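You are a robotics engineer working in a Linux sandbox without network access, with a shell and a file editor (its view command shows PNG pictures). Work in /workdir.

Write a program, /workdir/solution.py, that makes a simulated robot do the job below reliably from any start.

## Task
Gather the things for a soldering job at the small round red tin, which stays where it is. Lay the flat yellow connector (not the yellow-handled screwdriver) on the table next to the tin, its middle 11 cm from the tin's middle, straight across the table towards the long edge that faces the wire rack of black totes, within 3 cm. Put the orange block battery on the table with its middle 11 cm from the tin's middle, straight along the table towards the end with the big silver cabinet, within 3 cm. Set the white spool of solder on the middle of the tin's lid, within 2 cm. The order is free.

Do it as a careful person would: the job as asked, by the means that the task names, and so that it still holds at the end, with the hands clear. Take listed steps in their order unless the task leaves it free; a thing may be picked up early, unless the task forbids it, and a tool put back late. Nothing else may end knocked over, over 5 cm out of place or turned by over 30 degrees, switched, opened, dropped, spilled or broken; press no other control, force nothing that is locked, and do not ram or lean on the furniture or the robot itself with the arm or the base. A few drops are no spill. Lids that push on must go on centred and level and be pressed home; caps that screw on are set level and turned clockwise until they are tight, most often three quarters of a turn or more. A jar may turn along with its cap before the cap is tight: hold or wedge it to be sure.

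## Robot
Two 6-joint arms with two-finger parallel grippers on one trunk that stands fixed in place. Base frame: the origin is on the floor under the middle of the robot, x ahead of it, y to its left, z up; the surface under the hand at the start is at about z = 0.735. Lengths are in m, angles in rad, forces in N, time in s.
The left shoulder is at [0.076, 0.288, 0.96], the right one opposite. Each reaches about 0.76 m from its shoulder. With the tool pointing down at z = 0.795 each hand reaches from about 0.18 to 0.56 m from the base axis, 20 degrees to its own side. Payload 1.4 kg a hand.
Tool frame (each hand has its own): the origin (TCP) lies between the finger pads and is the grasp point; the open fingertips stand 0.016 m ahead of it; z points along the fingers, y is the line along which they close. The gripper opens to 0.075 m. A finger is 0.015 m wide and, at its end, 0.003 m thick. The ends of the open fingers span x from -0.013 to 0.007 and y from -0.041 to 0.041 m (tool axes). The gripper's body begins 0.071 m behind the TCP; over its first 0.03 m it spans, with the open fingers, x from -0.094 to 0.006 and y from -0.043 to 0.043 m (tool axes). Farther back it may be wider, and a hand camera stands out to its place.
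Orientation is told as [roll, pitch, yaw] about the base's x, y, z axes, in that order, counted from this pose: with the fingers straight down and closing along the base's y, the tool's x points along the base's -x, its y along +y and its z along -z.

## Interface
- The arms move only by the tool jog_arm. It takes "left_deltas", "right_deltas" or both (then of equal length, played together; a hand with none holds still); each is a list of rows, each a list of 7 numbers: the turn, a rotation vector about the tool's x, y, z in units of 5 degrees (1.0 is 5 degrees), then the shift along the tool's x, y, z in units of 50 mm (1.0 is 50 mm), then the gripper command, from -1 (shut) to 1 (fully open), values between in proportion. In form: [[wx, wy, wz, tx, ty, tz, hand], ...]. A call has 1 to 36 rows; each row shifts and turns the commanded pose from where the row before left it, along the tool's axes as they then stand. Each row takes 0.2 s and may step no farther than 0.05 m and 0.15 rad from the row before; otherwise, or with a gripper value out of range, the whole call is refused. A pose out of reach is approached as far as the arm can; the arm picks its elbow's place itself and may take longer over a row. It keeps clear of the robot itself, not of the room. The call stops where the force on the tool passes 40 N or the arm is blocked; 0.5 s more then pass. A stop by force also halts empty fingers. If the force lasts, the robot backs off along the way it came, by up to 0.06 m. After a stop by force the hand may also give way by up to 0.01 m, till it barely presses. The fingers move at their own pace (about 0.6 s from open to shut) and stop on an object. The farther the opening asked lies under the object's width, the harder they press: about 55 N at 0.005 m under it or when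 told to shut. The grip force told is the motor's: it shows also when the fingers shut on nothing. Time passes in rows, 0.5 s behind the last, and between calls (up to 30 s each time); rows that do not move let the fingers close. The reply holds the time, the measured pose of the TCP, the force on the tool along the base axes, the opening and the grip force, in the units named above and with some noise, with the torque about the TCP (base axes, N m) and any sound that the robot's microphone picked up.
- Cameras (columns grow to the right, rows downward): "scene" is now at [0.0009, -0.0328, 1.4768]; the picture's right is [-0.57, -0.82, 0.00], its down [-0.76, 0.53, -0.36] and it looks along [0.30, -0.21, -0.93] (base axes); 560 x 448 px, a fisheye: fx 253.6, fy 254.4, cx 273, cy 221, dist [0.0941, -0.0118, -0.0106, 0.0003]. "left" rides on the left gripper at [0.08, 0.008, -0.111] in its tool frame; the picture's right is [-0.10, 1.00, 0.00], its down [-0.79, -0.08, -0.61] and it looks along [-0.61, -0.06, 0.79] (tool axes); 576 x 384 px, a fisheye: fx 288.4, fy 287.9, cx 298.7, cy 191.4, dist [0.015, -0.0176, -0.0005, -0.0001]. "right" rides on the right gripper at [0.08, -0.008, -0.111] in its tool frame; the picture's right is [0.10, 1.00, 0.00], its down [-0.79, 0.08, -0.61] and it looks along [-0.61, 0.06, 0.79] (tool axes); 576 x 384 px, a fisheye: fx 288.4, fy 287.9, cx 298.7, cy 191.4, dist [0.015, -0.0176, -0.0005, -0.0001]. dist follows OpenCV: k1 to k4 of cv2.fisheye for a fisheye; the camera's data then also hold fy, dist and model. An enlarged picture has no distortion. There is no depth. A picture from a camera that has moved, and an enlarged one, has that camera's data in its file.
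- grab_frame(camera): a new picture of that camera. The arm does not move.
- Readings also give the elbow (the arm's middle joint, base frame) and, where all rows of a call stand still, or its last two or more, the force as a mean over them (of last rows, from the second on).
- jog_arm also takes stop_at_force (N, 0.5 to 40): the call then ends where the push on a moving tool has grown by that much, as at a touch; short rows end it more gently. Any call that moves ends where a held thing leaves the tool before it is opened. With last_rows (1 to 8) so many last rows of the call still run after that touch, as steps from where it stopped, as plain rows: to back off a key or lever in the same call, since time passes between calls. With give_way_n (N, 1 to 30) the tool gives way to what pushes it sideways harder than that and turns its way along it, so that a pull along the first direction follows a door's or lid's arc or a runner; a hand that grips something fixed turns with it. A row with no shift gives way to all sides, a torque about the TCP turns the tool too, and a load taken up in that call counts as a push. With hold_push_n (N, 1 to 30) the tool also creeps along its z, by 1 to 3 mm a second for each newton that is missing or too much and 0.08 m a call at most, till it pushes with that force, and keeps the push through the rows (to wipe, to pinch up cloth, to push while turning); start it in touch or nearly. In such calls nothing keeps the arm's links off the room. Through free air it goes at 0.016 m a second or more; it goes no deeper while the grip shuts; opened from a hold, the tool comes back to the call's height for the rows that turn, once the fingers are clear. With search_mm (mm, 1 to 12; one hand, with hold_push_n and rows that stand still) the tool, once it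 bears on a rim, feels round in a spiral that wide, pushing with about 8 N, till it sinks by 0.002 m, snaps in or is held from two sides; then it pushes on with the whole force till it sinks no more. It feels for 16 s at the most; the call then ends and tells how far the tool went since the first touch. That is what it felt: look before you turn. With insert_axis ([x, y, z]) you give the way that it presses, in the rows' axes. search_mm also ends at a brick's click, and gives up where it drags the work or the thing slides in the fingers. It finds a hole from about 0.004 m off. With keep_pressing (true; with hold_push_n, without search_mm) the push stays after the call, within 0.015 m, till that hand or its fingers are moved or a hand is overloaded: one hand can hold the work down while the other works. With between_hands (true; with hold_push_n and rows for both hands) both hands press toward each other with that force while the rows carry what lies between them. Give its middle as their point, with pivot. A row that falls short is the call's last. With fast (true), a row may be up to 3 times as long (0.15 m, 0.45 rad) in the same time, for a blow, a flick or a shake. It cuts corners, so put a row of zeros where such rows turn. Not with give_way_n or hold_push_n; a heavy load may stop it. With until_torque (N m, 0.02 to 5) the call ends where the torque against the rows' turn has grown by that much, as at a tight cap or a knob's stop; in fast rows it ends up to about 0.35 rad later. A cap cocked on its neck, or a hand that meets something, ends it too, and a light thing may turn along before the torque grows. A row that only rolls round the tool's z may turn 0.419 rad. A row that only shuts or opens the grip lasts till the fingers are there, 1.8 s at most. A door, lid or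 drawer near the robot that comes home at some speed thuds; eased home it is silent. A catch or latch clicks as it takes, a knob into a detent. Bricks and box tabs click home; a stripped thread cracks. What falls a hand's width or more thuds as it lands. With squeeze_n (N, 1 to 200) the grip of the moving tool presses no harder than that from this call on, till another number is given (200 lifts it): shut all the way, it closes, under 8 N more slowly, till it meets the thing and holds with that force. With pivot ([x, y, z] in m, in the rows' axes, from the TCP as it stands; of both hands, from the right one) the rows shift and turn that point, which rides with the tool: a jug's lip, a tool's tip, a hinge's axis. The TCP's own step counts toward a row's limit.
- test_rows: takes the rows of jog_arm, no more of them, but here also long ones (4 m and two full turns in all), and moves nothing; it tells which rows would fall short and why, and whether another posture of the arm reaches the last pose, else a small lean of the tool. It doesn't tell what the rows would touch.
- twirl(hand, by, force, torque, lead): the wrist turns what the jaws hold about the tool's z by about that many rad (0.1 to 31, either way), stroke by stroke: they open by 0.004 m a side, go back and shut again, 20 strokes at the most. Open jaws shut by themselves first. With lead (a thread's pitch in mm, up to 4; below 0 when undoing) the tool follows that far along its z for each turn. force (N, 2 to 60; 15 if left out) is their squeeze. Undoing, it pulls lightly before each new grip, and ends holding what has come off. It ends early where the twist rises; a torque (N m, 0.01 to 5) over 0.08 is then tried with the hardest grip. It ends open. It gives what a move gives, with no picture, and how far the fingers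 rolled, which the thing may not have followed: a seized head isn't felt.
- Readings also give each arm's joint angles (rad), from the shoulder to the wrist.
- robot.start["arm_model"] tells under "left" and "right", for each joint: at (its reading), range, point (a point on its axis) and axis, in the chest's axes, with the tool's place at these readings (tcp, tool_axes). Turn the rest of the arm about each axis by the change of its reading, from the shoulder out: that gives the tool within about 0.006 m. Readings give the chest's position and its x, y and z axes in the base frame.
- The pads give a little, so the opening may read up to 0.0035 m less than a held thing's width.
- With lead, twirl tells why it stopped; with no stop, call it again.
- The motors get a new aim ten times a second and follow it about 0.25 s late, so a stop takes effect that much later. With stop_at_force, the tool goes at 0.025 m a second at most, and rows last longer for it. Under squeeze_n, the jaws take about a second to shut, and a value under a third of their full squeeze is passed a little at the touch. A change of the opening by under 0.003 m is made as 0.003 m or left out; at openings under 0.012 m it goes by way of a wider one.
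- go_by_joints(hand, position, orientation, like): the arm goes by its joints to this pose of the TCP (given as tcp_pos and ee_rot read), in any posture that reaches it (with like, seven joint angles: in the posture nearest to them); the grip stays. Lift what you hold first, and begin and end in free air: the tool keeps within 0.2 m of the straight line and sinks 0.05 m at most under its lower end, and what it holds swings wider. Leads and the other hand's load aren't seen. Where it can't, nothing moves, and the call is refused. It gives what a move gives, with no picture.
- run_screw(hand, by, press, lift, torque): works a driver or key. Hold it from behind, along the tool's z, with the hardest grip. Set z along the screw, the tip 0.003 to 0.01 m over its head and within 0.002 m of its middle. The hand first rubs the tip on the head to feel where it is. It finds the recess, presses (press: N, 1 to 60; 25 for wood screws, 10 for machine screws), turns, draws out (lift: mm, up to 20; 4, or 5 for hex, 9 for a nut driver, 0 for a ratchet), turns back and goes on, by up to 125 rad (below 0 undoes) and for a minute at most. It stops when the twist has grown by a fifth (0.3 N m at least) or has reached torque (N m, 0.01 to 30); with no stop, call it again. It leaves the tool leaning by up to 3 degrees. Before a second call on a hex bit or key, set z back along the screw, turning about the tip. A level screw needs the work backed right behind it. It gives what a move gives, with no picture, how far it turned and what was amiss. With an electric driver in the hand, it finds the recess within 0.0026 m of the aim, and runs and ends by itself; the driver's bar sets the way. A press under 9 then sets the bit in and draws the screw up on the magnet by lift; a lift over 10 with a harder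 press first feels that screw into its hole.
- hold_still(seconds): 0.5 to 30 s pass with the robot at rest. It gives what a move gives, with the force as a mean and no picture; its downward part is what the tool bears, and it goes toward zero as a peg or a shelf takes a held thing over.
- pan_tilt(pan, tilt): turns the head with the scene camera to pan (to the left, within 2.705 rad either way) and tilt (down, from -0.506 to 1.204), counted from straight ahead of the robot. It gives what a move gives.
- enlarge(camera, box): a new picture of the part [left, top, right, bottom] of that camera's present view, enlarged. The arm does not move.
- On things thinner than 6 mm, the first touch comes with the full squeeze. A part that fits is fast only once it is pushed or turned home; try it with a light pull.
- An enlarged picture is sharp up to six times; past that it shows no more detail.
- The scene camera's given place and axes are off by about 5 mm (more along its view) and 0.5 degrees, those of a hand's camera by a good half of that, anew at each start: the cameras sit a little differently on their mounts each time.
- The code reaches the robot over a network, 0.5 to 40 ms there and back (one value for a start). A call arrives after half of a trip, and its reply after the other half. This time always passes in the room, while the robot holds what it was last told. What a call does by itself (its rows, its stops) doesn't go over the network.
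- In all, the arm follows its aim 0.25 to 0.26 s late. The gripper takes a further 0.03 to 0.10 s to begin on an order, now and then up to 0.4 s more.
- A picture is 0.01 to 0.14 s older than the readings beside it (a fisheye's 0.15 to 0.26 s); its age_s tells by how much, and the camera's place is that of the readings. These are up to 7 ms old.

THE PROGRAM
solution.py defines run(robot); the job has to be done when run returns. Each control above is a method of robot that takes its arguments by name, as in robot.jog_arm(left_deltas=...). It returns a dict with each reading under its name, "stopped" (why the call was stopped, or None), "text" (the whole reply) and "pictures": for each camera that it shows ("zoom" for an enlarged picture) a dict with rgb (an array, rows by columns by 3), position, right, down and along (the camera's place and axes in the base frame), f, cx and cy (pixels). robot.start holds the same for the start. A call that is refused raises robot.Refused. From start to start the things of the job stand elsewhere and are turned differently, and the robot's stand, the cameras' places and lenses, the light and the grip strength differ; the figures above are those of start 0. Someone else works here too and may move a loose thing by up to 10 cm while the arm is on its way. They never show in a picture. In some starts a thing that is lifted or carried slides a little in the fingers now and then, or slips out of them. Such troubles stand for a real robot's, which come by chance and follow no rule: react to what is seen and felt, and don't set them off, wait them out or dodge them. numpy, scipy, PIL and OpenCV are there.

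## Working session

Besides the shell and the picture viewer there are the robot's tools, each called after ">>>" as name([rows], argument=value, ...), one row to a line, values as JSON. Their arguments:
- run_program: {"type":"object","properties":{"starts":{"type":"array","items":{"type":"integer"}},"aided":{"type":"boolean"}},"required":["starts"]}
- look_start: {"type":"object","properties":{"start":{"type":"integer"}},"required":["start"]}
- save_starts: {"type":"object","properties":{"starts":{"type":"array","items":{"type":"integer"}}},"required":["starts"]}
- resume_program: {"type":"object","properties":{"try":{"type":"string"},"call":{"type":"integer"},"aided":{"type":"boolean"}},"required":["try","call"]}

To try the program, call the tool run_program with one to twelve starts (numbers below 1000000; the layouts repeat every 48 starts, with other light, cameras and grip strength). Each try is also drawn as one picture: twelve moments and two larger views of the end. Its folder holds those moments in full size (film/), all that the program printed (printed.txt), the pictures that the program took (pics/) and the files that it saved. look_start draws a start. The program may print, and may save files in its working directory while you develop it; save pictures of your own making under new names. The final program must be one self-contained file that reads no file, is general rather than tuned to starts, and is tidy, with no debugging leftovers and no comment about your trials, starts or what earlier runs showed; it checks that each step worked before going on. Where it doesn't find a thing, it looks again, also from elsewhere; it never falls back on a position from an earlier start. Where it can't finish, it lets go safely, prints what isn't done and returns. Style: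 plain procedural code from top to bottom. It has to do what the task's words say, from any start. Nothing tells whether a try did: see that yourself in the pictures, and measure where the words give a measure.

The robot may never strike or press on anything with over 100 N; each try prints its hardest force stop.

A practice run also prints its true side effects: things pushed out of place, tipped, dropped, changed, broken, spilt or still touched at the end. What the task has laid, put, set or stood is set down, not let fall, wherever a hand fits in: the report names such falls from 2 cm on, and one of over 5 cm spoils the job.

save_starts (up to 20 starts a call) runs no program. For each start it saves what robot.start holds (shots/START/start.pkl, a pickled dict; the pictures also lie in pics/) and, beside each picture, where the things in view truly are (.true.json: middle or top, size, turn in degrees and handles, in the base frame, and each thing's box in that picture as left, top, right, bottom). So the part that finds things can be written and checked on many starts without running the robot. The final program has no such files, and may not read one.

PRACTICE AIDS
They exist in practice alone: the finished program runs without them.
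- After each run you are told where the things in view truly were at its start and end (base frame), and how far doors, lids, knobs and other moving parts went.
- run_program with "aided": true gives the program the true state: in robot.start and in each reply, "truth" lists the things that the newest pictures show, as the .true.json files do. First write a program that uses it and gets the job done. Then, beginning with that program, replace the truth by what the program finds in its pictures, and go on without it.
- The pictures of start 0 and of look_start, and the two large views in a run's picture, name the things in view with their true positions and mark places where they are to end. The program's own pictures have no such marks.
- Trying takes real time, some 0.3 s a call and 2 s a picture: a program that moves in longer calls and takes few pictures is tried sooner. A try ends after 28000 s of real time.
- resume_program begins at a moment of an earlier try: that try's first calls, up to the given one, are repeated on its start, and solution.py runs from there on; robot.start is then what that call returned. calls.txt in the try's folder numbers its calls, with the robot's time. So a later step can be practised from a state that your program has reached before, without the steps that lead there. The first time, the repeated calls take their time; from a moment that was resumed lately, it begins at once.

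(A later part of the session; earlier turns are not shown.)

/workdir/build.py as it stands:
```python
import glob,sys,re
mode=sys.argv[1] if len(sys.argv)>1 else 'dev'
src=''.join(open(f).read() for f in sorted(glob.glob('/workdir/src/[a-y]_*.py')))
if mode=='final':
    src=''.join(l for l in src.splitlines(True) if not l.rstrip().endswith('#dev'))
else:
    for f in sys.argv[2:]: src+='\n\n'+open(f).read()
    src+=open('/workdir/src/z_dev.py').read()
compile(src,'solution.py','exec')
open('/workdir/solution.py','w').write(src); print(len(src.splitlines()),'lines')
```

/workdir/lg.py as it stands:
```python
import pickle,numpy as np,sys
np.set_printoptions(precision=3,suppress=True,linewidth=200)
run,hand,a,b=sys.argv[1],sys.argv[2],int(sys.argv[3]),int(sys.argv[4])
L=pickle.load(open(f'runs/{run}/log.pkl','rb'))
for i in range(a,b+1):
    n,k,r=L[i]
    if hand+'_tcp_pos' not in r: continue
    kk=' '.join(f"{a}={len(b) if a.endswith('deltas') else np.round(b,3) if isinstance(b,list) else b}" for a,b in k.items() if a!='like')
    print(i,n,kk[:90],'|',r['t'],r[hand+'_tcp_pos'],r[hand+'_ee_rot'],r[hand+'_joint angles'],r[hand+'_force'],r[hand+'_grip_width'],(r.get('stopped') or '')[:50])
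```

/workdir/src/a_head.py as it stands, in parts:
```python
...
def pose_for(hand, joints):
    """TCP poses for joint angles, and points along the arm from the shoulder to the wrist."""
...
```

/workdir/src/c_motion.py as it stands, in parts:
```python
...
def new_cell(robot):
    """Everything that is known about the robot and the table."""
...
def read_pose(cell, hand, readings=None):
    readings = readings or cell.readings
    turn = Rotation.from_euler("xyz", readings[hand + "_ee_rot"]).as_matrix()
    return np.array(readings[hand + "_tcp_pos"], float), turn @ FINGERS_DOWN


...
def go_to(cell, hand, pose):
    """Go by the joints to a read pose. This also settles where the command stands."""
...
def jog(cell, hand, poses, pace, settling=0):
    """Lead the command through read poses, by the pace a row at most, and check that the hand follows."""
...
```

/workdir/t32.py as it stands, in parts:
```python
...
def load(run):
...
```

View /workdir/pics/a.jpg

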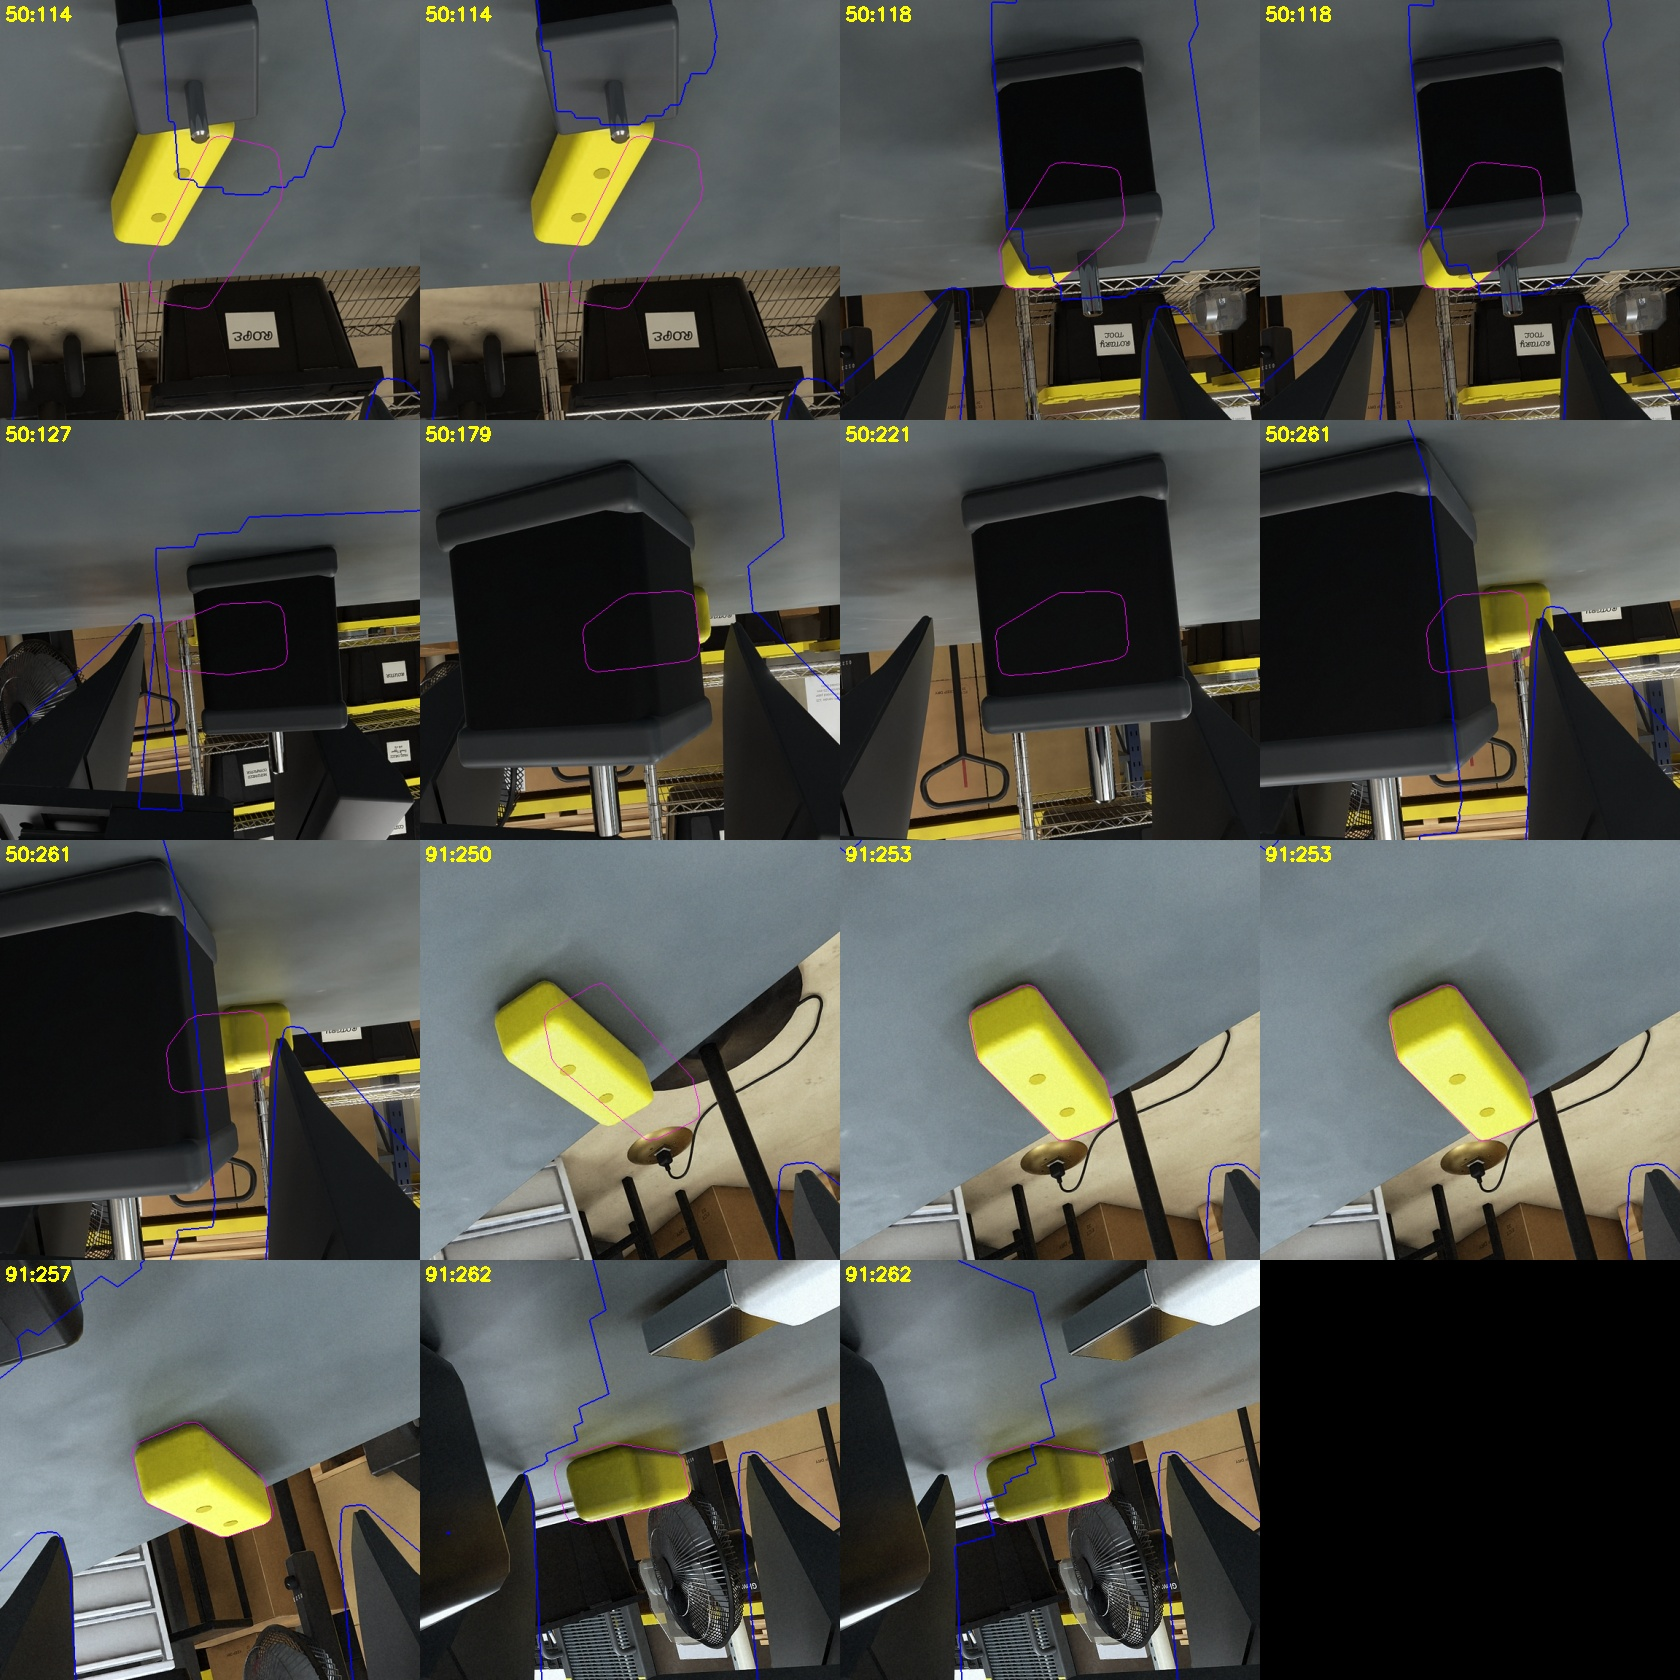

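```bash
cd /workdir && awk '/^\[25[3-9]\]|^\[26[0-7]\]/' runs/038_start191/notes.txt | cut -c1-130; python lg.py 038_start191 left 256 266 | cut -c1-170; echo; python lg.py 038_start150 right 176 179 | cut -c1-170; python lg.py 038_start150 right 218 221 | cut -c1-170
```

```text
[253]   saw connector (0.84, 'colour', array([ 0.3, -1. , -0.1,  0.4, -0.2, -0.1, -0.3, -0.6, -0.3]))
[253]   saw connector (0.84, 'colour', array([ 0.3, -1. , -0.1,  0.4, -0.2, -0.1, -0.3, -0.6, -0.3]))
[253]   error [-3.8  7.8  8.8] [ 2.3 -3.7  0.7]
[254]    ease [-54.7  17.9  70.3] [4.4 9.8 0.1] lead [-0.3 -1.5 -5.3] [-6.1  1.3 -0.6] 
[255]    ease [-2.4  0.3 -1.5] [0.4 0.7 0.4] lead [ 1.2 -1.9 -3.5] [-7.3  0.9  1.1] 
[257]   saw connector (0.97, 'colour', array([-3.5,  1.9,  2.6,  0.4,  0.4,  0.1,  0.7, -0.4, -0.2]))
[257]   error [-7.2  9.6 11.4] [ 2.8 -3.2  0.8]
[257]    ease [-28.2  11.3  27.5] [3.  6.1 0.7] lead [ 1.2 -1.8 -3.5] [-5.9  1.4  0.6] 
[258]    ease [ 2.5 -0.2  5.8] [-0.2 -1.  -0.2] lead [-1.7 -1.5 -9. ] [-2.1  0.4  2.2] 
[259]    ease [-0.1 -0.3 -0.6] [-0.  -0.5 -0.2] lead [-1.6 -1.2 -8.1] [-3.9  1.4  0.5] 
[259]    ease [-14.7   6.7  15.2] [ 1.5  3.1 -0.2] lead [-1.6 -1.2 -8.1] [-3.9  1.4  0.5] 
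[260]    ease [0.5 0.9 2.5] [0.2 0.5 0.1] lead [-3.  -1.9 -7.5] [ 2.2  0.  -0.2] 
[262]   saw connector (0.75, 'colour', array([-9.5,  3.8, -1. , -0. , -1.4, -0.2,  1.9, -0.8,  0.4]))
[262]   saw connector (0.75, 'colour', array([ 1.4, -3.8,  0.6,  0.3, -0.1,  0.4, -0.4,  0.7, -3. ]))
[262]   error [-5.8  5.8 12. ] [ 3.1 -3.4  1.1]
[262]    ease [ 1.2 -5.2  2.9] [0.5 0.4 3.4] lead [-3.1 -1.9 -7.3] [ 1.9 -0.2  0.6] 
[263]    ease [ 1.  -3.6 13.3] [-0.9 -1.9  0.3] lead [ -7.6   2.3 -18.3] [-16.8   2.4   4.2] 
[264]    ease [ 1.3 -3.2  2.6] [-0.7 -1.  -0.2] lead [ -8.1   3.4 -13.4] [10.2 -1.5  0.2] 
[265]    ease [ 2.2 -1.4  2.4] [-0.4 -0.9 -0.2] lead [-10.3   4.8 -15.6] [ 3.5 -0.3  0.4] 
[266]    ease [-0.2 -0.   2.9] [0.2 0.1 0.2] lead [-10.3   4.9 -16.9] [ 8.6 -1.   0.1] 
[267]   grip 0.0 45.1
[267] SETBACK the connector is not in the fingers
257 jog_arm left_deltas=12 | 439.5 [0.7252, 0.1491, 0.7651] [0.154, -0.862, -0.677] [0.19, 1.421, 0.0, 0.571, 0.298, 1.354, -0.318] [-2.1, 0.4, 2.2] 0.0718 
258 jog_arm left_deltas=5 | 441.0 [0.7226, 0.149, 0.7587] [0.15, -0.853, -0.674] [0.192, 1.422, 0.0, 0.586, 0.288, 1.354, -0.318] [-3.9, 1.4, 0.5] 0.0718 
259 jog_arm left_deltas=10 | 443.5 [0.7378, 0.1432, 0.746] [0.166, -0.902, -0.677] [0.194, 1.606, 0.0, 0.291, 0.349, 1.356, -0.298] [2.2, 0.0, -0.2] 0.0718 
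260 hold_still seconds=0.5 | 444.5 [0.7379, 0.1432, 0.7458] [0.164, -0.902, -0.677] [0.194, 1.606, 0.0, 0.293, 0.346, 1.354, -0.298] [1.9, -0.2, 0.6] 0.0718 
262 jog_arm left_deltas=11 | 447.8 [0.7377, 0.1448, 0.7562] [0.178, -0.953, -0.74] [0.178, 1.461, 0.0, 0.583, 0.162, 1.29, -0.326] [-16.8, 2.4, 4.2] 0.0718 
263 jog_arm left_deltas=6 | 449.6 [0.738, 0.1452, 0.7455] [0.162, -0.939, -0.737] [0.176, 1.532, 0.0, 0.468, 0.227, 1.279, -0.335] [10.2, -1.5, 0.2] 0.0718 
264 jog_arm left_deltas=6 | 451.3 [0.7389, 0.147, 0.7453] [0.169, -0.935, -0.743] [0.173, 1.541, 0.0, 0.447, 0.239, 1.281, -0.34] [3.5, -0.3, 0.4] 0.0718 
265 jog_arm left_deltas=5 | 452.8 [0.7365, 0.1484, 0.7458] [0.161, -0.915, -0.731] [0.175, 1.552, 0.0, 0.412, 0.286, 1.288, -0.344] [8.6, -1.0, 0.1] 0.0718 
266 jog_arm left_deltas=1 | 453.9 [0.7302, 0.1448, 0.7396] [0.139, -0.894, -0.73] [0.18, 1.545, 0.0, 0.435, 0.297, 1.283, -0.349] [2.7, -0.1, 1.9] 0.0 

176 jog_arm right_deltas=5 | 272.9 [0.689, -0.0583, 0.7383] [0.157, -0.799, -0.145] [0.4, 1.52, 0.0, 0.436, 0.401, 1.805, 0.38] [11.2, 5.0, -4.7] 0.067 
177 hold_still seconds=0.5 | 273.9 [0.6883, -0.0592, 0.7378] [0.155, -0.798, -0.143] [0.4, 1.511, 0.0, 0.456, 0.393, 1.805, 0.38] [2.7, 1.8, -1.3] 0.067 
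179 jog_arm right_deltas=1 | 275.1 [0.6942, -0.0562, 0.7541] [0.183, -0.829, -0.162] [0.401, 1.473, 0.0, 0.49, 0.36, 1.806, 0.38] [-7.8, -2.6, 1.9] 0.0 
218 jog_arm right_deltas=5 | 339.2 [0.6897, -0.0647, 0.7394] [0.171, -0.768, -0.042] [0.368, 1.513, 0.0, 0.435, 0.417, 1.688, 0.291] [-6.3, -2.7, 0.6] 0.0721 
219 hold_still seconds=0.5 | 340.2 [0.6906, -0.0643, 0.7415] [0.173, -0.773, -0.044] [0.368, 1.513, 0.0, 0.429, 0.417, 1.688, 0.291] [-5.0, -2.1, -0.2] 0.0721 
221 jog_arm right_deltas=1 | 341.4 [0.7009, -0.0609, 0.7656] [0.213, -0.831, -0.072] [0.367, 1.454, 0.0, 0.494, 0.351, 1.686, 0.293] [-12.5, -5.7, 3.4] 0.0 
```

```bash
cd /workdir && cat > x_sing.py <<'E'
def run(robot):
    np.set_printoptions(precision=3, suppress=True, linewidth=200)
    cell = new_cell(robot); hand = 'right'
    go_to(cell, hand, read_pose(cell, hand))
    def J(q4, down=0):
        q2 = 1.60 - 0.49 * q4
        return np.array([0.365, q2 + down, 0, q4, 2.22 - q2 - q4, 1.7, 0.27])
    def tell(tag, q):
        r = cell.readings
        d = (np.array(r[hand + '_joint angles']) - q)[[1, 3, 4]]
        print(tag, d, ((read_pose(cell, hand)[0] - pose_for(hand, q)[0]) * 1000).round(1)[[0, 2]], r['stopped'] or '')
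    for q4 in (0.7, 0.55, 0.43):
        q = J(q4)
        jog(cell, hand, [pose_for(hand, q)[:2]], 0.005); tell(f'go {q4}', q)
        cell.readings = robot.hold_still(seconds=4); tell('hold', q)
        for k in range(4):
            cell.readings = robot.jog_arm(right_deltas=[[0, 0, 0, 0, 0, 0, 1]]); tell('zero', q)
        cell.readings = robot.hold_still(seconds=4); tell('hold', q)
        for g in (0.5, 1):
            cell.readings = robot.jog_arm(right_deltas=[[0, 0, 0, 0, 0, 0, g]]); tell('grip', q)
        cell.readings = robot.jog_arm(right_deltas=[[0, 0, 0, 0, 0, 0, 1]] * 20); tell('many', q)
        cell.readings = robot.hold_still(seconds=4); tell('hold', q)
E
python build.py dev x_sing.py
```

```text
1727 lines
```

>>> resume_program(try="038_start150", call=114)

```text
start 150: the program ran to its end; ended at 230 s after 25 calls; force stops 0; side effects: none; picture: runs/041_start150/film.png
truly, at the start (base frame, m): thermocouple connector middle [0.713, -0.055, 0.746], turned -104.0 degrees; work table top [0.59, -0.2, 0.735], turned -90.0 degrees; block battery middle [0.372, 0.074, 0.759], turned 117.0 degrees; solder spool middle [0.214, -0.178, 0.75], turned 102.0 degrees; flux tin lid middle [0.41, -0.1, 0.788], turned -90.0 degrees; flux tin middle [0.41, -0.1, 0.763], turned -90.0 degrees; motor connector middle [0.525, -0.314, 0.745], turned -90.0 degrees; rubber grommet middle [0.379, 0.275, 0.738], turned -90.0 degrees; splice connector middle [0.325, 0.32, 0.74], turned -70.0 degrees; data plug middle [0.526, 0.235, 0.739], turned -90.0 degrees; power adapter middle [0.606, 0.052, 0.749], turned 60.0 degrees; usb cable middle [0.461, 0.325, 0.737]; stepper motor middle [0.63, -0.055, 0.764], turned -80.0 degrees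; screwdriver middle [0.639, -0.403, 0.747], turned -160.0 degrees; usb plug middle [0.658, 0.11, 0.738], turned -80.0 degrees; laptop lid middle [0.408, 0.467, 0.871], turned to 107.0 degrees (shut 0.0, open 135.0)
truly, at the end (base frame, m): thermocouple connector middle [0.713, -0.055, 0.746], turned -104.0 degrees; work table top [0.59, -0.2, 0.735], turned -90.0 degrees; block battery middle [0.413, -0.21, 0.759], turned 120.0 degrees; solder spool middle [0.214, -0.178, 0.75], turned 102.0 degrees; flux tin lid middle [0.41, -0.1, 0.788], turned -90.0 degrees; stepper motor middle [0.63, -0.055, 0.764], turned -80.0 degrees; power adapter middle [0.606, 0.052, 0.749], turned 60.0 degrees; usb plug middle [0.658, 0.11, 0.738], turned -80.0 degrees; flux tin middle [0.41, -0.1, 0.763], turned -90.0 degrees; motor connector middle [0.525, -0.314, 0.745], turned -90.0 degrees; blower rotor middle [0.225, 0.442, 1.144], turned to 0.0 degrees (shut 0.0, open 360.0)
truly, parts that move: laptop lid turns from 0 (shut) to 135 (open) degrees: 107 at the start, 107 to 107 on the way, 107 at the end; blower rotor turns from 0 (shut) to 360 (open) degrees: 0 at the start, 0 to 0 on the way, 0 at the end
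go 0.7 [-0.009 -0.011  0.025] [-2.2  6.2] 
hold [-0.009 -0.011  0.023] [-2.1  6.2] 
zero [-0.009 -0.011  0.023] [-2.   6.1] 
zero [-0.009 -0.011  0.023] [-2.   6.1] 
zero [-0.009 -0.011  0.023] [-2.  6.] 
zero [-0.009 -0.011  0.023] [-2.  6.] 
hold [-0.004 -0.018  0.027] [-1.3  5.4] 
grip [-0.006 -0.014  0.02 ] [-0.6  6.2] 
grip [-0.013  0.     0.006] [-0.   7.1] 
many [-0.013  0.     0.006] [-0.   6.8] 
hold [-0.011  0.     0.006] [-0.   6.6] 
go 0.55 [ 0.004 -0.009  0.016] [-2.1 -1.4] 
hold [ 0.002 -0.005  0.011] [-1.9 -2.2] 
zero [ 0.002 -0.004  0.011] [-1.9 -2.2] 
zero [ 0.002 -0.004  0.011] [-1.9 -2.3] 
zero [ 0.002 -0.004  0.011] [-1.9 -2.3] 
zero [ 0.002 -0.004  0.011] [-1.9 -2.3] 
hold [ 0.002 -0.004  0.009] [-2.  -2.6] 
grip [ 0.016 -0.025  0.023] [-2.  -4.4] 
grip [ 0.016 -0.011  0.016] [-3.4 -8.3] 
many [ 0.016 -0.004  0.018] [ -4.7 -11.6] 
hold [ 0.016 -0.005  0.018] [ -4.2 -10.7] 
Traceback (most recent call last):
  File "solution.py", line 1717, in run
    plain_run(Log(robot))
    ~~~~~~~~~^^^^^^^^^^^^
  File "solution.py", line 1584, in run
    jog(cell, hand, [pose_for(hand, q)[:2]], 0.005); tell(f'go {q4}', q)
    ~~~^^^^^^^^^^^^^^^^^^^^^^^^^^^^^^^^^^^^^^^^^^^^
  File "solution.py", line 659, in jog
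    raise Setback(stopped or f"the {hand} hand did not follow")
<run_path>.Setback: the right hand did not follow
```

```bash
cd /workdir && cat > t41.py <<'E'
import pickle,glob,numpy as np
np.set_printoptions(precision=1,suppress=True,linewidth=200)
rows={'hold':[],'grip':[]}
for f in sorted(glob.glob('runs/0[23]*/log.pkl')):
    if f[5:8] in('039',) or f[5:8]<'020': continue
    try: L=pickle.load(open(f,'rb'))
    except Exception: continue
    prev=None
    for n,k,r in L:
        if 'left_tcp_pos' not in r: continue
        if prev is not None:
            for h in('left','right'):
                q4=prev[h+'_joint angles'][3]; d=(np.array(r[h+'_tcp_pos'])-prev[h+'_tcp_pos'])*1000
                if prev[h+'_tcp_pos'][2]>0.95: continue
                if n=='hold_still': rows['hold'].append((q4,d[2],f))
                dl=k.get(h+'_deltas')
                if n=='jog_arm' and dl and len(dl)==1 and np.abs(dl[0][:6]).max()<1e-6: rows['grip'].append((q4,d[2],f))
        prev=r
for k,v in rows.items():
    a=np.array([x[:2] for x in v])
    for lo,hi in zip([0,.4,.45,.5,.55,.6,.7,.8,1.0,1.3],[.4,.45,.5,.55,.6,.7,.8,1.0,1.3,3]):
        m=(a[:,0]>=lo)&(a[:,0]<hi)
        if m.any(): print(k,lo,hi,m.sum(),np.percentile(np.abs(a[m,1]),[50,80,95,100]))
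E
python t41.py
```

```text
hold 0 0.4 8 [0.2 0.8 3.1 4.2]
hold 0.4 0.45 22 [0.1 1.2 4.4 7.8]
hold 0.45 0.5 14 [0.1 0.4 1.5 3.3]
hold 0.5 0.55 10 [0.1 0.6 1.5 1.9]
hold 0.55 0.6 35 [0.2 0.4 1.2 9.9]
hold 0.6 0.7 52 [0.1 0.2 0.8 3.3]
hold 0.7 0.8 243 [0.1 0.2 0.4 2.2]
hold 0.8 1.0 168 [0.1 0.2 0.4 1.8]
hold 1.0 1.3 150 [0.  0.1 0.3 1.4]
hold 1.3 3 594 [0.  0.1 0.2 1.9]
grip 0 0.4 5 [2.2 3.9 4.5 4.7]
grip 0.4 0.45 14 [ 2.   5.4 15.6 24.1]
grip 0.45 0.5 12 [ 3.  11.9 17.3 18.5]
grip 0.5 0.55 5 [1.1 2.4 3.5 3.8]
grip 0.55 0.6 9 [0.7 3.1 5.6 6. ]
grip 0.6 0.7 8 [0.8 1.8 2.5 2.8]
grip 0.7 0.8 144 [0.4 1.5 3.3 5.3]
grip 0.8 1.0 51 [0.5 1.2 2.6 2.8]
grip 1.0 1.3 77 [0.2 1.  2.3 2.9]
grip 1.3 3 303 [0.2 0.7 1.4 3.2]
```

```bash
cd /workdir && cat t32.py rep.py dev.py; ls runs/*/cell.pkl; cat src/d_survey.py
```

```text
from rep import *
import sys,pickle,os
G['show']=G['show_heights']=lambda *a:None
def load(run):
    if os.path.exists(f'runs/{run}/cell.pkl'):
        return SimpleNamespace(**pickle.load(open(f'runs/{run}/cell.pkl','rb')))
    v,keep=pickle.load(open(f'runs/{run}/pair.pkl','rb')); cell=SimpleNamespace(**v); top,other,feet=keep['top'],keep['other'],keep['feet']
    heights=G['clutter_heights'](cell,feet,top,other)
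    solid = (np.arange(0, TALLEST + 0.05, VOXEL) < heights[..., None] + VOXEL / 2) & (heights[..., None] > 0)
    cell.clutter = SimpleNamespace(corner=feet[0, 0], tops=(feet + heights[..., None] * UP)[heights > 0], distance=ndimage.distance_transform_edt(~solid, VOXEL).astype(np.float32))
    pickle.dump(vars(cell),open(f'runs/{run}/cell.pkl','wb'))
    return cell
if __name__=='__main__':
  for run in sys.argv[1:]:
    cell=load(run)
    for err in ([0,0,0],[-.008,0,-.008],[.008,0,0]):
        cell.error={h:(np.array(err,float),np.eye(3)) for h in SIDE}
        t=time.time(); best_plan(cell,cell.things['connector'],spot_for(cell,'connector'),SIDE); print(run[-3:],err,G['NOTES'][-1][19:160].split('->')[0],'%.0fs'%(time.time()-t))
import dev,os,sys,time,glob; from off import loadlog,mont
G=dev.load(); globals().update({k:v for k,v in G.items() if k!='__builtins__'})
class Replay:
    def __init__(s,run,i=1):
        s.L=loadlog(run); s.i=i; s.start=s.L[0][2]; s.Refused=KeyError
        for n,k,r in s.L[:i]:
            for t in r.get('truth',[]): G['TRUTH'][t['name']]=t
    def __getattr__(s,n):
        def g(**k):
            if n=='enlarge':
                j=s.i; C=[]
                while j<len(s.L) and s.L[j][0] in('enlarge','grab_frame'):
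                    if s.L[j][0]==n: C.append(s.L[j])
                    j+=1
                m,kk,r=min(C,key=lambda c:np.abs(np.array(c[1]['box'])-k['box']).sum())
            else:
                while s.L[s.i][0]!=n: s.i+=1
                m,kk,r=s.L[s.i]; s.i+=1
            for t in r.get('truth',[]): G['TRUTH'][t['name']]=t
            return r
        return g
def cell_at(run,i):
    """cell as it was after call i, with things from the truth unless given"""
    rb=Replay(run,i+1); cell=new_cell(rb); cell.readings=rb.L[i][2]['state']
    cell.command={h:read_pose(cell,h) for h in SIDE}
    return cell
import glob
def load():
    g={}
    for f in sorted(glob.glob('/workdir/src/[a-z]_*.py')): exec(compile(open(f).read(),f,'exec'),g)
    return g
runs/012_start0/cell.pkl
runs/012_start18/cell.pkl
runs/012_start4/cell.pkl
runs/012_start6/cell.pkl
runs/012_start7/cell.pkl
runs/020_start54/cell.pkl
runs/020_start62/cell.pkl
runs/020_start69/cell.pkl
runs/020_start76/cell.pkl
runs/035_start132/cell.pkl
runs/035_start143/cell.pkl


# ------------------------------------------------------- finding the things

HEAD_TILT = 0.85
STEREO_PAN = 1.2
VOXEL, GRID, TALLEST = 0.005, 260, 0.27


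def head_view(cell, pan, tilt=HEAD_TILT):
    cell.readings = cell.robot.pan_tilt(pan=float(np.clip(pan, -2.7, 2.7)), tilt=tilt)
    return cell.robot.grab_frame(camera="scene")["pictures"]["scene"]


def hand_camera(cell, hand):
    """The hand's camera as it truly stands now, with its picture from the start."""
    (first, first_axes), (position, axes) = read_pose(cell, hand, cell.robot.start), true_pose(cell, hand)
    return moved_camera(cell.robot.start["pictures"][hand], position - first, axes @ first_axes.T, first)


def truly_placed(cell, name, picture):
    if name == "scene":
        return picture
    return moved_camera(picture, *cell.error[name], read_pose(cell, name)[0])


def enlarged(cell, name, camera, point, radius):
    """A new picture of what lies within a radius of a point."""
    size = np.array(camera["rgb"].shape[1::-1])
    half = np.clip(camera["f"] * radius / length(point - camera["position"]), 46, 150)
    middle = np.clip(to_pixels(camera, point), half, size - half)
    box = [int(edge) for edge in (*(middle - half), *(middle + half))]
    return truly_placed(cell, name, cell.robot.enlarge(camera=name, box=box)["pictures"]["zoom"])


def behind_plate(camera):
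    middle, size = PLATE
    return silhouette(camera, [middle + size * np.array(list(product(*[np.linspace(-0.5, 0.5, 30)] * 2, [0.5])))])


def behind_arms(cell, camera):
    parts = [corners(size) + middle for middle, size in BODY[1:]]
    for hand in SIDE:
        pose = true_pose(cell, hand)
        fingers = [carried(pose, finger_points(grip_width(cell, hand), side)) for side in (1, -1)]
        if length(camera["position"] - pose[0]) < 0.16:
            rail = carried(pose, corners([0.1, 0.09, 0.01]) + [-0.044, 0, -0.073])
            parts += fingers + [rail]
        else:
            links = np.r_[[SHOULDER[hand]], pose_for(hand, joints_at(cell, hand, pose))[2]]
            ball = block([0.08] * 3, 0.04)
            parts += [np.r_[start + ball, end + ball] for start, end in zip(links, links[1:])]
            parts.append(np.concatenate(fingers + [carried(pose, hand_points(hand))]))
    return grown(silhouette(camera, parts), int(0.014 * camera["f"]))


def behind_robot(cell, camera):
    """Mask of the pixels that the robot may cover."""
    return behind_arms(cell, camera) | grown(behind_plate(camera), int(0.014 * camera["f"]))


def behind_others(cell, camera, kind, place):
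    """Mask of the pixels where the plate, another thing or the clutter may hide this place."""
    eye = camera["position"]
    parts = [part for thing in cell.things.values() for part in shape_of(thing)
             if thing.kind != kind and length(thing.middle - eye) < length(place - eye)]
    if cell.clutter:
        tops = cell.clutter.tops
        tops = tops[(apart(tops, eye) < apart(place, eye) - 0.02) & (apart(tops, place) < 0.2)]
        parts += [corners([VOXEL, VOXEL, top[2] - TABLE]) + top - (top[2] - TABLE) / 2 * UP for top in tops]
    return snapped(camera, behind_plate(camera)) | grown(silhouette(camera, parts), int(0.003 * camera["f"]))


def hints(cell, view, kind):
    """Places within reach where a view shows a patch of the thing's colour, the likeliest first."""
    top = top_view([view], np.array([0.3, 0.0, TABLE]), 0.0, 0.0025, 800)
    reachable = np.minimum(*(apart(top["spots"], place) for place in SHOULDER.values())) < 0.9
    free = top["seen"] & reachable & ~grown(behind_robot(cell, top), -3)
    expected = np.prod(np.sort(SIZE[kind])[1:]) / 0.0025 ** 2
    masks = colour_masks(top["rgb"] * free[..., None], kind)
    likeness, found, places = np.mean(masks, axis=0), [], []
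    for mask in masks:
        for patch in patches(grown(grown(mask, -1), 1), 0.06 * expected):
            standing_out = likeness[patch].mean() - likeness[grown(patch, 6) & ~grown(patch, 2)].mean()
            found.append((0.15 * abs(np.log(patch.sum() / expected)) - standing_out, tuple(middle_pixel(patch))))
    for _, pixel in sorted(found):
        place = at_height(top["position"], to_rays(top, pixel), TABLE + 0.02)
        if all(apart(place, other) > 0.04 for other in places):
            places.append(place)
    return places[:12]


def find(cell, name, view, kind):
    """Look for a thing in a view, first where it was last. Tells whether it was found."""
    if kind == "tin" and "spool" in cell.things and cell.things["spool"].middle[2] > TABLE + SIZE["tin"][2]:
        return True  # The spool rests on it and hides it.
    last = [cell.things[kind].middle] if kind in cell.things else []
    best, best_score = None, 0.58
    for place in last + hints(cell, view, kind):
        if best_score > 0.8 or not in_view(view, place):
            continue
        close = enlarged(cell, name, view, place, 0.1)
        hidden = behind_arms(cell, close) | behind_others(cell, close, kind, place)
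        for outline in outlines(close, kind, place, 0.08, hidden):
            fits = [resting_fit(outline, kind, TABLE)]
            if kind == "spool" and "tin" in cell.things:
                score, thing = resting_fit(outline, kind, TABLE + SIZE["tin"][2])
                if thing and apart(thing.middle, cell.things["tin"].middle) < 0.035:
                    fits.append((score, thing))
            for score, thing in fits:
                if score > best_score:
                    best, best_score = thing, score
    say('find', name, kind, best and describe(cell, best), round(best_score, 2), level=1 if best else 0)  #dev
    if best:
        cell.things[kind] = best
    return best is not None


def survey(cell, kinds):
    """Find these things with the head from several sides, then with the hands. Tells which are missing."""
    missing = list(kinds)
    for pan in cell.home_pan, -0.8, 0.8:
        if missing:
            view = head_view(cell, pan)
            missing = [kind for kind in missing if not find(cell, "scene", view, kind)]
    for hand, turn in product(SIDE, (-1.2, 1.2)):
        if missing:
            bearing = -SIDE[hand] * INWARD
            pose = SHOULDER[hand] + 0.26 * level(bearing) + 0.02 * UP, tool_axes(bearing + turn, 0.0)
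            travel(cell, hand, way_in(cell, hand, pose))
            view = cell.robot.grab_frame(camera=hand)["pictures"][hand]
            missing = [kind for kind in missing if not find(cell, hand, view, kind)]
            park(cell, hand)
    for kind in missing:
        cell.things.pop(kind, None)
    return missing


# ----------------------------------------------- the table and its clutter

def bare_table(top, free, tin):
    """Mask of the pixels of a top view that show the bare table: its colour, and no edges."""
    pixel = (top["position"][2] - TABLE) / top["f"]
    shades = cv2.GaussianBlur(np.log(top["rgb"] + np.float32(8)), (0, 0), 1.2)
    shades -= np.median(shades[free & (apart(top["spots"], tin.middle) < 0.25)], axis=0)
    light = shades.mean(-1)
    like = free & (np.abs(shades - light[..., None]).max(-1) < 0.09) & (light > -0.55) & (light < 0.7)
    like &= ndimage.gaussian_gradient_magnitude(light, 1.0) < 0.03
    inner = grown(like, -int(0.007 / pixel))
    return like & grown(np.any(patches(inner, (0.12 / pixel) ** 2), axis=0), int(0.008 / pixel))


def across_table(cell):
    """The bearing square to the table's long edges, one way or the other."""
    tin = cell.things["tin"]
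    top = top_view([head_view(cell, bearing_of(tin.middle))], tin.middle, 0.0, 0.003, 600)
    free = top["seen"] & ~behind_robot(cell, top)
    whole = ndimage.binary_fill_holes(bare_table(top, free, tin))
    edge = top["spots"][whole & ~grown(whole, -1) & grown(free, -4)]
    bearings = np.arange(720) * np.pi / 720
    lines = ((edge - tin.middle) @ level(bearings).T / 0.002 + 1000).astype(int)
    votes = [np.convolve(np.bincount(line), [1, 2, 2, 1]).max() for line in lines.T]
    show('edge', top["rgb"], whole & ~grown(whole, -1) & grown(free, -4), ~free)  #dev
    return bearings[np.argmax(votes)]


def find_rack(cell):
    """The way across the table toward the rack: the side with the totes' yellow lids."""
    across = across_table(cell)
    for tilt in 0.45, 0.15:
        lids = []
        for bearing in across, across - np.pi:
            view = head_view(cell, bearing, tilt)
            hue, strength, value = hue_strength_value(view["rgb"])
            yellow = (hue > 45) & (hue < 70) & (strength > 0.5) & (value > 0.3)
            lids.append((yellow & (pixel_rays(view) @ level(bearing) > 0.75)).sum())
        say('rack', np.round(across / DEGREE, 1), lids)  #dev
        if max(lids) > 100 + 3 * min(lids):
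            return level(across - np.pi * np.argmax(lids))
    raise Setback("the rack of totes was not found")


def aligned(top, other, bare):
    """The other top view's picture, laid onto this one by the grain of the bare table."""
    grains = []
    for rgb in top["rgb"], other["rgb"]:
        light = np.log(rgb.mean(-1, dtype=np.float32) + 20)
        grains.append(np.clip(cv2.GaussianBlur(light, (0, 0), 1.5) - cv2.GaussianBlur(light, (0, 0), 7), -0.02, 0.02))
    likeness = cv2.matchTemplate(np.pad(grains[1] * bare, 20), grains[0] * bare, cv2.TM_CCORR)
    warp = np.eye(3, dtype=np.float32)
    warp[:2, 2] = np.array(cv2.minMaxLoc(likeness)[3]) - 20
    stop = cv2.TERM_CRITERIA_COUNT | cv2.TERM_CRITERIA_EPS, 30, 1e-4
    try:
        warp = cv2.findTransformECC(*grains, warp.copy(), cv2.MOTION_HOMOGRAPHY, stop, bare.astype(np.uint8), 1)[1]
    except cv2.error:
        print("The two views of the table are matched by a shift only.")
    say('warp', warp.ravel(), level=1)  #dev
    return cv2.warpPerspective(other["rgb"], warp, bare.shape[::-1], flags=cv2.INTER_CUBIC | cv2.WARP_INVERSE_MAP)


def stereo_heights(top, other, bare):
    """For each pixel of a top view, how high over the table the two views put it."""
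    pair = [cv2.GaussianBlur(np.clip((np.log(rgb + np.float32(20)) - 3) * 95, 0, 255), (0, 0), 0.7).astype(np.uint8)
            for rgb in (top["rgb"], aligned(top, other, bare))]
    matcher = cv2.StereoSGBM_create(minDisparity=-4, numDisparities=32, blockSize=5, P1=200, P2=2400,
                                    mode=cv2.STEREO_SGBM_MODE_HH)
    depth = top["position"][2] - TABLE
    slip = cv2.medianBlur(np.maximum(matcher.compute(*pair), 0).astype(np.float32), 5) / 16 * depth / top["f"]
    return depth * slip / (apart(top["position"], other["position"]) + slip)


def stereo_scale(cell, top, heights):
    """How the measured heights of the known things compare with their true ones."""
    ratios = []
    for points in map(surface, cell.things.values()):
        tallest = points[:, 2].max()
        face = silhouette(top, [points[points[:, 2] > tallest - 0.003]])
        ratios += [np.median(heights[face]) / (tallest - TABLE)] if face.any() else []
    return np.clip(np.median(ratios), 0.7, 1.3)


def column_heights(top, feet, mask):
    """How tall a column on each foot could be without leaving a mask of the top view."""
    heights, standing = np.zeros(feet.shape[:2]), np.ones(feet.shape[:2], bool)
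    for height in np.arange(0.002, TALLEST, 0.003):
        pixels = to_pixels(top, feet + height * UP).round().astype(int).clip(0, len(mask) - 1)
        standing &= mask[pixels[..., 1], pixels[..., 0]]
        heights[standing] = height
    return heights


def clutter_heights(cell, feet, top, other):
    """The clutter's height on each foot of a grid.

    Small things are measured by stereo. Large ones are too plain for that,
    and are taken to be as tall as they could be.
    """
    eye = top["position"]
    free = top["seen"] & other["seen"] & ~behind_robot(cell, top)
    bare = bare_table(top, free, cell.things["tin"])
    own = grown(silhouette(top, [part for thing in cell.things.values() for part in shape_of(thing)]), 7)
    if "connector" in cell.things:
        grey = hue_strength_value(top["rgb"])[1] < 0.25
        own &= ~(grey & grown(silhouette(top, shape_of(cell.things["connector"])), -2))

    edges = np.percentile(top["spots"][bare] @ cell.toward_rack, [0.1, 99.9])

    def on_table(points):
        return np.abs(points @ cell.toward_rack - edges.mean()) < np.ptp(edges) / 2 - 0.015

    small = grown(~bare, -3) & free & ~own & on_table(top["spots"])
    rise = stereo_heights(top, other, grown(bare, -8))
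    rise = rise[small] / stereo_scale(cell, top, rise)
    points = eye + (top["spots"][small] - eye) * (1 - rise[:, None] / (eye[2] - TABLE))
    index = tuple(((points - feet[0, 0]) / VOXEL).round().astype(int)[:, :2].clip(0, GRID - 1).T)
    heights, support = np.zeros((2, GRID, GRID))
    np.maximum.at(heights, index, rise)
    np.add.at(support, index, 1)
    heights = np.minimum(heights * (support > 5), column_heights(top, feet, grown(~bare, 1)))
    heights = ndimage.median_filter(ndimage.grey_closing(heights, 3), 3)

    large = grown(grown(~bare & ~own, -45), 45)
    in_sight = (column_heights(top, feet, free) > 0) & on_table(feet)
    heights = np.maximum(heights, ndimage.grey_opening(column_heights(top, feet, large) * in_sight, 5))
    heights[heights < 0.008] = 0
    for thing in cell.things.values():
        heights[thing_distance(feet + (thing.middle[2] - TABLE) * UP, thing) < 0.006] = 0
    show('bare', top["rgb"], small, ~free)  #dev
    return heights


def map_clutter(cell):
    """Measure what else stands on the table, and how far each point above the table is from it."""
    tin = cell.things["tin"].middle
    middle = np.mean([thing.middle for thing in cell.things.values()], axis=0)
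    ahead = bearing_of(tin)
    tiles = [middle + 0.24 * level(ahead + (quarter + 0.5) * np.pi / 2) for quarter in range(4)]
    views = []
    for pan in cell.home_pan + np.copysign(STEREO_PAN, ahead - cell.home_pan), cell.home_pan:
        view = head_view(cell, pan)
        views.insert(0, [view] + [enlarged(cell, "scene", view, tile, 0.23) for tile in tiles])
    baseline = bearing_of(views[1][0]["position"] - views[0][0]["position"])
    offsets = (np.stack(np.indices((GRID, GRID)), -1) - GRID / 2) * VOXEL
    feet = np.dstack([tin[:2] + offsets, np.full((GRID, GRID), TABLE)])
    heights = clutter_heights(cell, feet, *(top_view(group, tin, baseline, 0.001, 1300) for group in views))
    solid = (np.arange(0, TALLEST + 0.05, VOXEL) < heights[..., None] + VOXEL / 2) & (heights[..., None] > 0)
    cell.clutter = SimpleNamespace(corner=feet[0, 0], tops=(feet + heights[..., None] * UP)[heights > 0],
                                   distance=ndimage.distance_transform_edt(~solid, VOXEL).astype(np.float32))
    show_heights(heights)  #dev
```

```bash
cd /workdir && cat > x_sing.py <<'E'
def run(robot):
    robot.grab_frame(camera='left'); robot.grab_frame(camera='scene')
    robot.enlarge(camera='scene', box=[170, 60, 330, 220])
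E
python build.py dev x_sing.py; sed -n 259,262p runs/038_start191/calls.txt
```

```text
1708 lines
259 443.5 s jog_arm
260 444.5 s hold_still
261 444.5 s enlarge
262 447.8 s jog_arm
```

>>> resume_program(try="038_start191", call=260)

```text
start 191: the program ran to its end; ended at 445 s after 3 calls; force stops 0; side effects: none; picture: runs/042_start191/film.png
truly, at the start (base frame, m): thermocouple connector middle [0.765, 0.118, 0.746], turned -104.0 degrees; work table top [0.59, -0.1, 0.735], turned -90.0 degrees; block battery middle [0.504, 0.082, 0.759], turned 8.0 degrees; solder spool middle [0.213, -0.099, 0.75], turned 116.0 degrees; flux tin lid middle [0.41, 0.0, 0.788], turned -90.0 degrees; flux tin middle [0.41, 0.0, 0.763], turned -90.0 degrees; motor connector middle [0.525, -0.214, 0.745], turned -90.0 degrees; rubber grommet middle [0.379, 0.375, 0.738], turned -90.0 degrees; splice connector middle [0.325, 0.42, 0.74], turned -70.0 degrees; data plug middle [0.526, 0.335, 0.739], turned -90.0 degrees; power adapter middle [0.606, 0.152, 0.749], turned 60.0 degrees; usb cable middle [0.461, 0.425, 0.737]; stepper motor middle [0.63, 0.045, 0.764], turned -80.0 degrees; usb plug middle [0.658, 0.21, 0.738], turned -80.0 degrees
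truly, at the end (base frame, m): thermocouple connector middle [0.765, 0.118, 0.746], turned -104.0 degrees; work table top [0.59, -0.1, 0.735], turned -90.0 degrees; block battery middle [0.403, -0.109, 0.759], turned -64.0 degrees; solder spool middle [0.213, -0.099, 0.75], turned 116.0 degrees; flux tin lid middle [0.41, 0.0, 0.788], turned -91.0 degrees; usb plug middle [0.658, 0.21, 0.738], turned -80.0 degrees; power adapter middle [0.606, 0.152, 0.749], turned 60.0 degrees; stepper motor middle [0.63, 0.045, 0.764], turned -80.0 degrees; flux tin middle [0.41, 0.0, 0.763], turned -91.0 degrees; usb cable middle [0.461, 0.425, 0.737]; motor connector middle [0.525, -0.214, 0.745], turned -90.0 degrees; screwdriver middle [0.639, -0.303, 0.747], turned -160.0 degrees; laptop middle [0.563, 0.558, 0.744], turned -93.0 degrees
truly, parts that move: carton lid turns from 0 (shut) to 150 (open) degrees: -0 at the start, -0 to -0 on the way, -0 at the end; laptop lid turns from 0 (shut) to 135 (open) degrees: 107 at the start, 107 to 107 on the way, 107 at the end
```

```bash
cd /workdir && cat src/b_vision.py | sed -n 1,298p | grep -n "^def " ; sed -n '/^def outlines/,/^def edge_outlines/p;/^def rim_gaps/,/^def resting_fit/p' src/b_vision.py
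```

```text
5:def to_pixels(camera, points):
18:def to_rays(camera, pixels):
32:def at_height(eye, rays, height):
37:def in_view(camera, points, border=2):
44:def pixel_rays(camera):
48:def moved_camera(camera, shift, turn, pivot):
54:def top_view(views, middle, bearing, pixel, count):
72:def grown(mask, pixels):
79:def share(mask, region):
84:def silhouette(camera, parts):
94:def shape_of(thing):
98:def hue_strength_value(rgb):
103:def colour_masks(rgb, kind):
120:def with_black_cap(rgb, orange, hidden):
127:def snapped(camera, mask):
138:def patches(mask, least):
144:def middle_pixel(patch):
148:def rim_pixels(rgb, patch, holes, hidden):
168:def outlines(camera, kind, near, within, hidden):
187:def edge_outlines(camera, thing, hidden):
197:def rim_gaps(eye, rim, thing):
220:def best_fit(gaps_for, spread, start=None, scales=(0.008, 0.003, 0.001, 0.0005)):
241:def expected_patch(outline, thing):
255:def match(outline, thing, strictness=2.0):
265:def likeliest_ray(outline, thing):
273:def shifted(thing, values):
278:def resting_fit(outline, kind, ground):
def outlines(camera, kind, near, within, hidden):
    """Patches of the thing's colour and of about its size near a place, with their rims as rays."""
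    distance = np.linalg.norm(near - camera["position"])
    pixel = distance * ((near - camera["position"]) @ camera["along"] / distance) ** 1.5 / camera["f"]
    size = np.sort(SIZE[kind])
    found, masks = [], [("colour", mask) for mask in colour_masks(camera["rgb"], kind)]
    if kind == "battery":
        masks += [("whole", mask) for mask in with_black_cap(camera["rgb"], masks[0][1], hidden)]
    for shows, mask in masks:
        mask = cv2.morphologyEx(mask.astype(np.uint8), cv2.MORPH_OPEN, np.ones((3, 3), np.uint8))
        for patch in patches(mask, 0.2 * size[0] * size[1] / pixel ** 2):
            close = length(camera["position"] + distance * to_rays(camera, middle_pixel(patch)) - near) < within
            new = all((patch ^ other.patch).sum() > 0.02 * patch.sum() for other in found)
            if close and new and patch.sum() * pixel ** 2 < 3 * size[1] * size[2]:
                rim = to_rays(camera, rim_pixels(camera["rgb"], patch, kind == "spool", hidden))
                found.append(SimpleNamespace(camera=camera, patch=patch, shows=shows, hidden=hidden, rim=rim))
    return [outline for outline in found if len(outline.rim) > 20]


def edge_outlines(camera, thing, hidden):
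def rim_gaps(eye, rim, thing):
    """For each outline that the thing shows, how far outside of it each ray passes."""
    ahead = thing.middle - eye
    distance = np.linalg.norm(ahead)
    across = np.cross(ahead, [0.31, 0.83, 0.46])
    view = np.stack([across, np.cross(ahead, across), ahead], 1)
    view /= np.linalg.norm(view, axis=0)
    seen = rim @ view
    seen = distance * seen[:, :2] / seen[:, 2:]
    gaps = []
    for part in PARTS[thing.kind]:
        points = (part @ thing.axes.T + ahead) @ view
        points = distance * points[:, :2] / np.maximum(points[:, 2:], 1e-3)
        hull = points[cv2.convexHull((1000 * points).astype(np.float32), returnPoints=False)[:, 0]]
        normals = (np.roll(hull, -1, 0) - hull)[:, ::-1] * [1, -1]
        normals /= np.linalg.norm(normals, axis=1, keepdims=True) + 1e-12
        gaps.append((seen @ normals.T - (hull * normals).sum(1)).max(1))
    if thing.kind in ROUND:
        joint, facing = np.minimum(*gaps[:2]), gaps[int(ahead @ thing.axes[:, 2] > 0)]
        gaps = [joint] if thing.kind == "tin" else [joint, facing, gaps[2]]
    return np.array(gaps)


def best_fit(gaps_for, spread, start=None, scales=(0.008, 0.003, 0.001, 0.0005)):
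    """The values, expected within their spread of zero, that lay the outlines on the rims.

    gaps_for(values) gives a list of rim_gaps. Rays that fit no outline count less and less.
    """
    spread = np.array(spread, float)
    values = np.zeros(len(spread)) if start is None else np.array(start, float)
    for scale in np.repeat(scales, 4):
        parts = [np.abs(gaps).argmin(0) for gaps in gaps_for(values)]

        def misses(trial):
            return np.concatenate([gaps[part, np.arange(len(part))] for gaps, part in zip(gaps_for(trial), parts)])

        miss = misses(values)
        slopes = np.array([misses(values + step) - miss for step in 1e-4 * np.eye(len(values))]) / 1e-4
        weighted = slopes * 0.3 * scale ** 2 / (scale ** 2 + 0.5 * miss ** 2) ** 2
        values = values - np.linalg.solve(weighted @ slopes.T + np.diag(spread ** -2),
                                          weighted @ miss + values / spread ** 2)
    return values


def expected_patch(outline, thing):
    """The mask that a thing would give in the place of an outline's patch."""
    camera, parts = outline.camera, shape_of(thing)
    expected = whole = silhouette(camera, parts[:2])
    above = (camera["position"] - thing.middle) @ thing.axes[:, 2]
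    if thing.kind == "spool":
        expected = silhouette(camera, [parts[int(above < 0)]]) & ~silhouette(camera, parts[2:])
    elif thing.kind == "battery" and outline.shows == "colour" and above > SIZE["battery"][2] / 2:
        expected = whole & ~silhouette(camera, parts[1:])
    if outline.shows == "edges":
        return (whole & ~grown(whole, -1)) | (expected & ~grown(expected, -1))
    return expected


def match(outline, thing, strictness=2.0):
    """From 0 to 1: how well a thing explains an outline. The strictness tells how much a missing part counts."""
    covered = share(grown(outline.patch, 3), expected_patch(outline, thing) & ~outline.hidden)
    if outline.shows == "edges":
        return 0.85 * covered ** 2
    fitting = (np.abs(rim_gaps(outline.camera["position"], outline.rim, thing)).min(0) < 0.0012).mean()
    inside = share(grown(silhouette(outline.camera, shape_of(thing)), 2), outline.patch)
    return fitting * inside * covered ** strictness


def likeliest_ray(outline, thing):
    """The ray to the thing's middle if it is moved across the picture to where it best overlaps the patch."""
    weights = np.where(grown(outline.patch, 2), 1, np.where(outline.hidden, 0, -0.5))[::3, ::3]
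    overlap = signal.correlate(weights, 1.0 * expected_patch(outline, thing)[::3, ::3], method="fft")
    shift = np.array(np.unravel_index(overlap.argmax(), overlap.shape)) - weights.shape + 1
    return to_rays(outline.camera, to_pixels(outline.camera, thing.middle) + 3 * shift[::-1])


def shifted(thing, values):
    """The thing slid along the table by two values and turned by the third."""
    return new_thing(thing.kind, thing.middle + [values[0], values[1], 0], turned("z", values[2]) @ thing.axes)


def resting_fit(outline, kind, ground):
```

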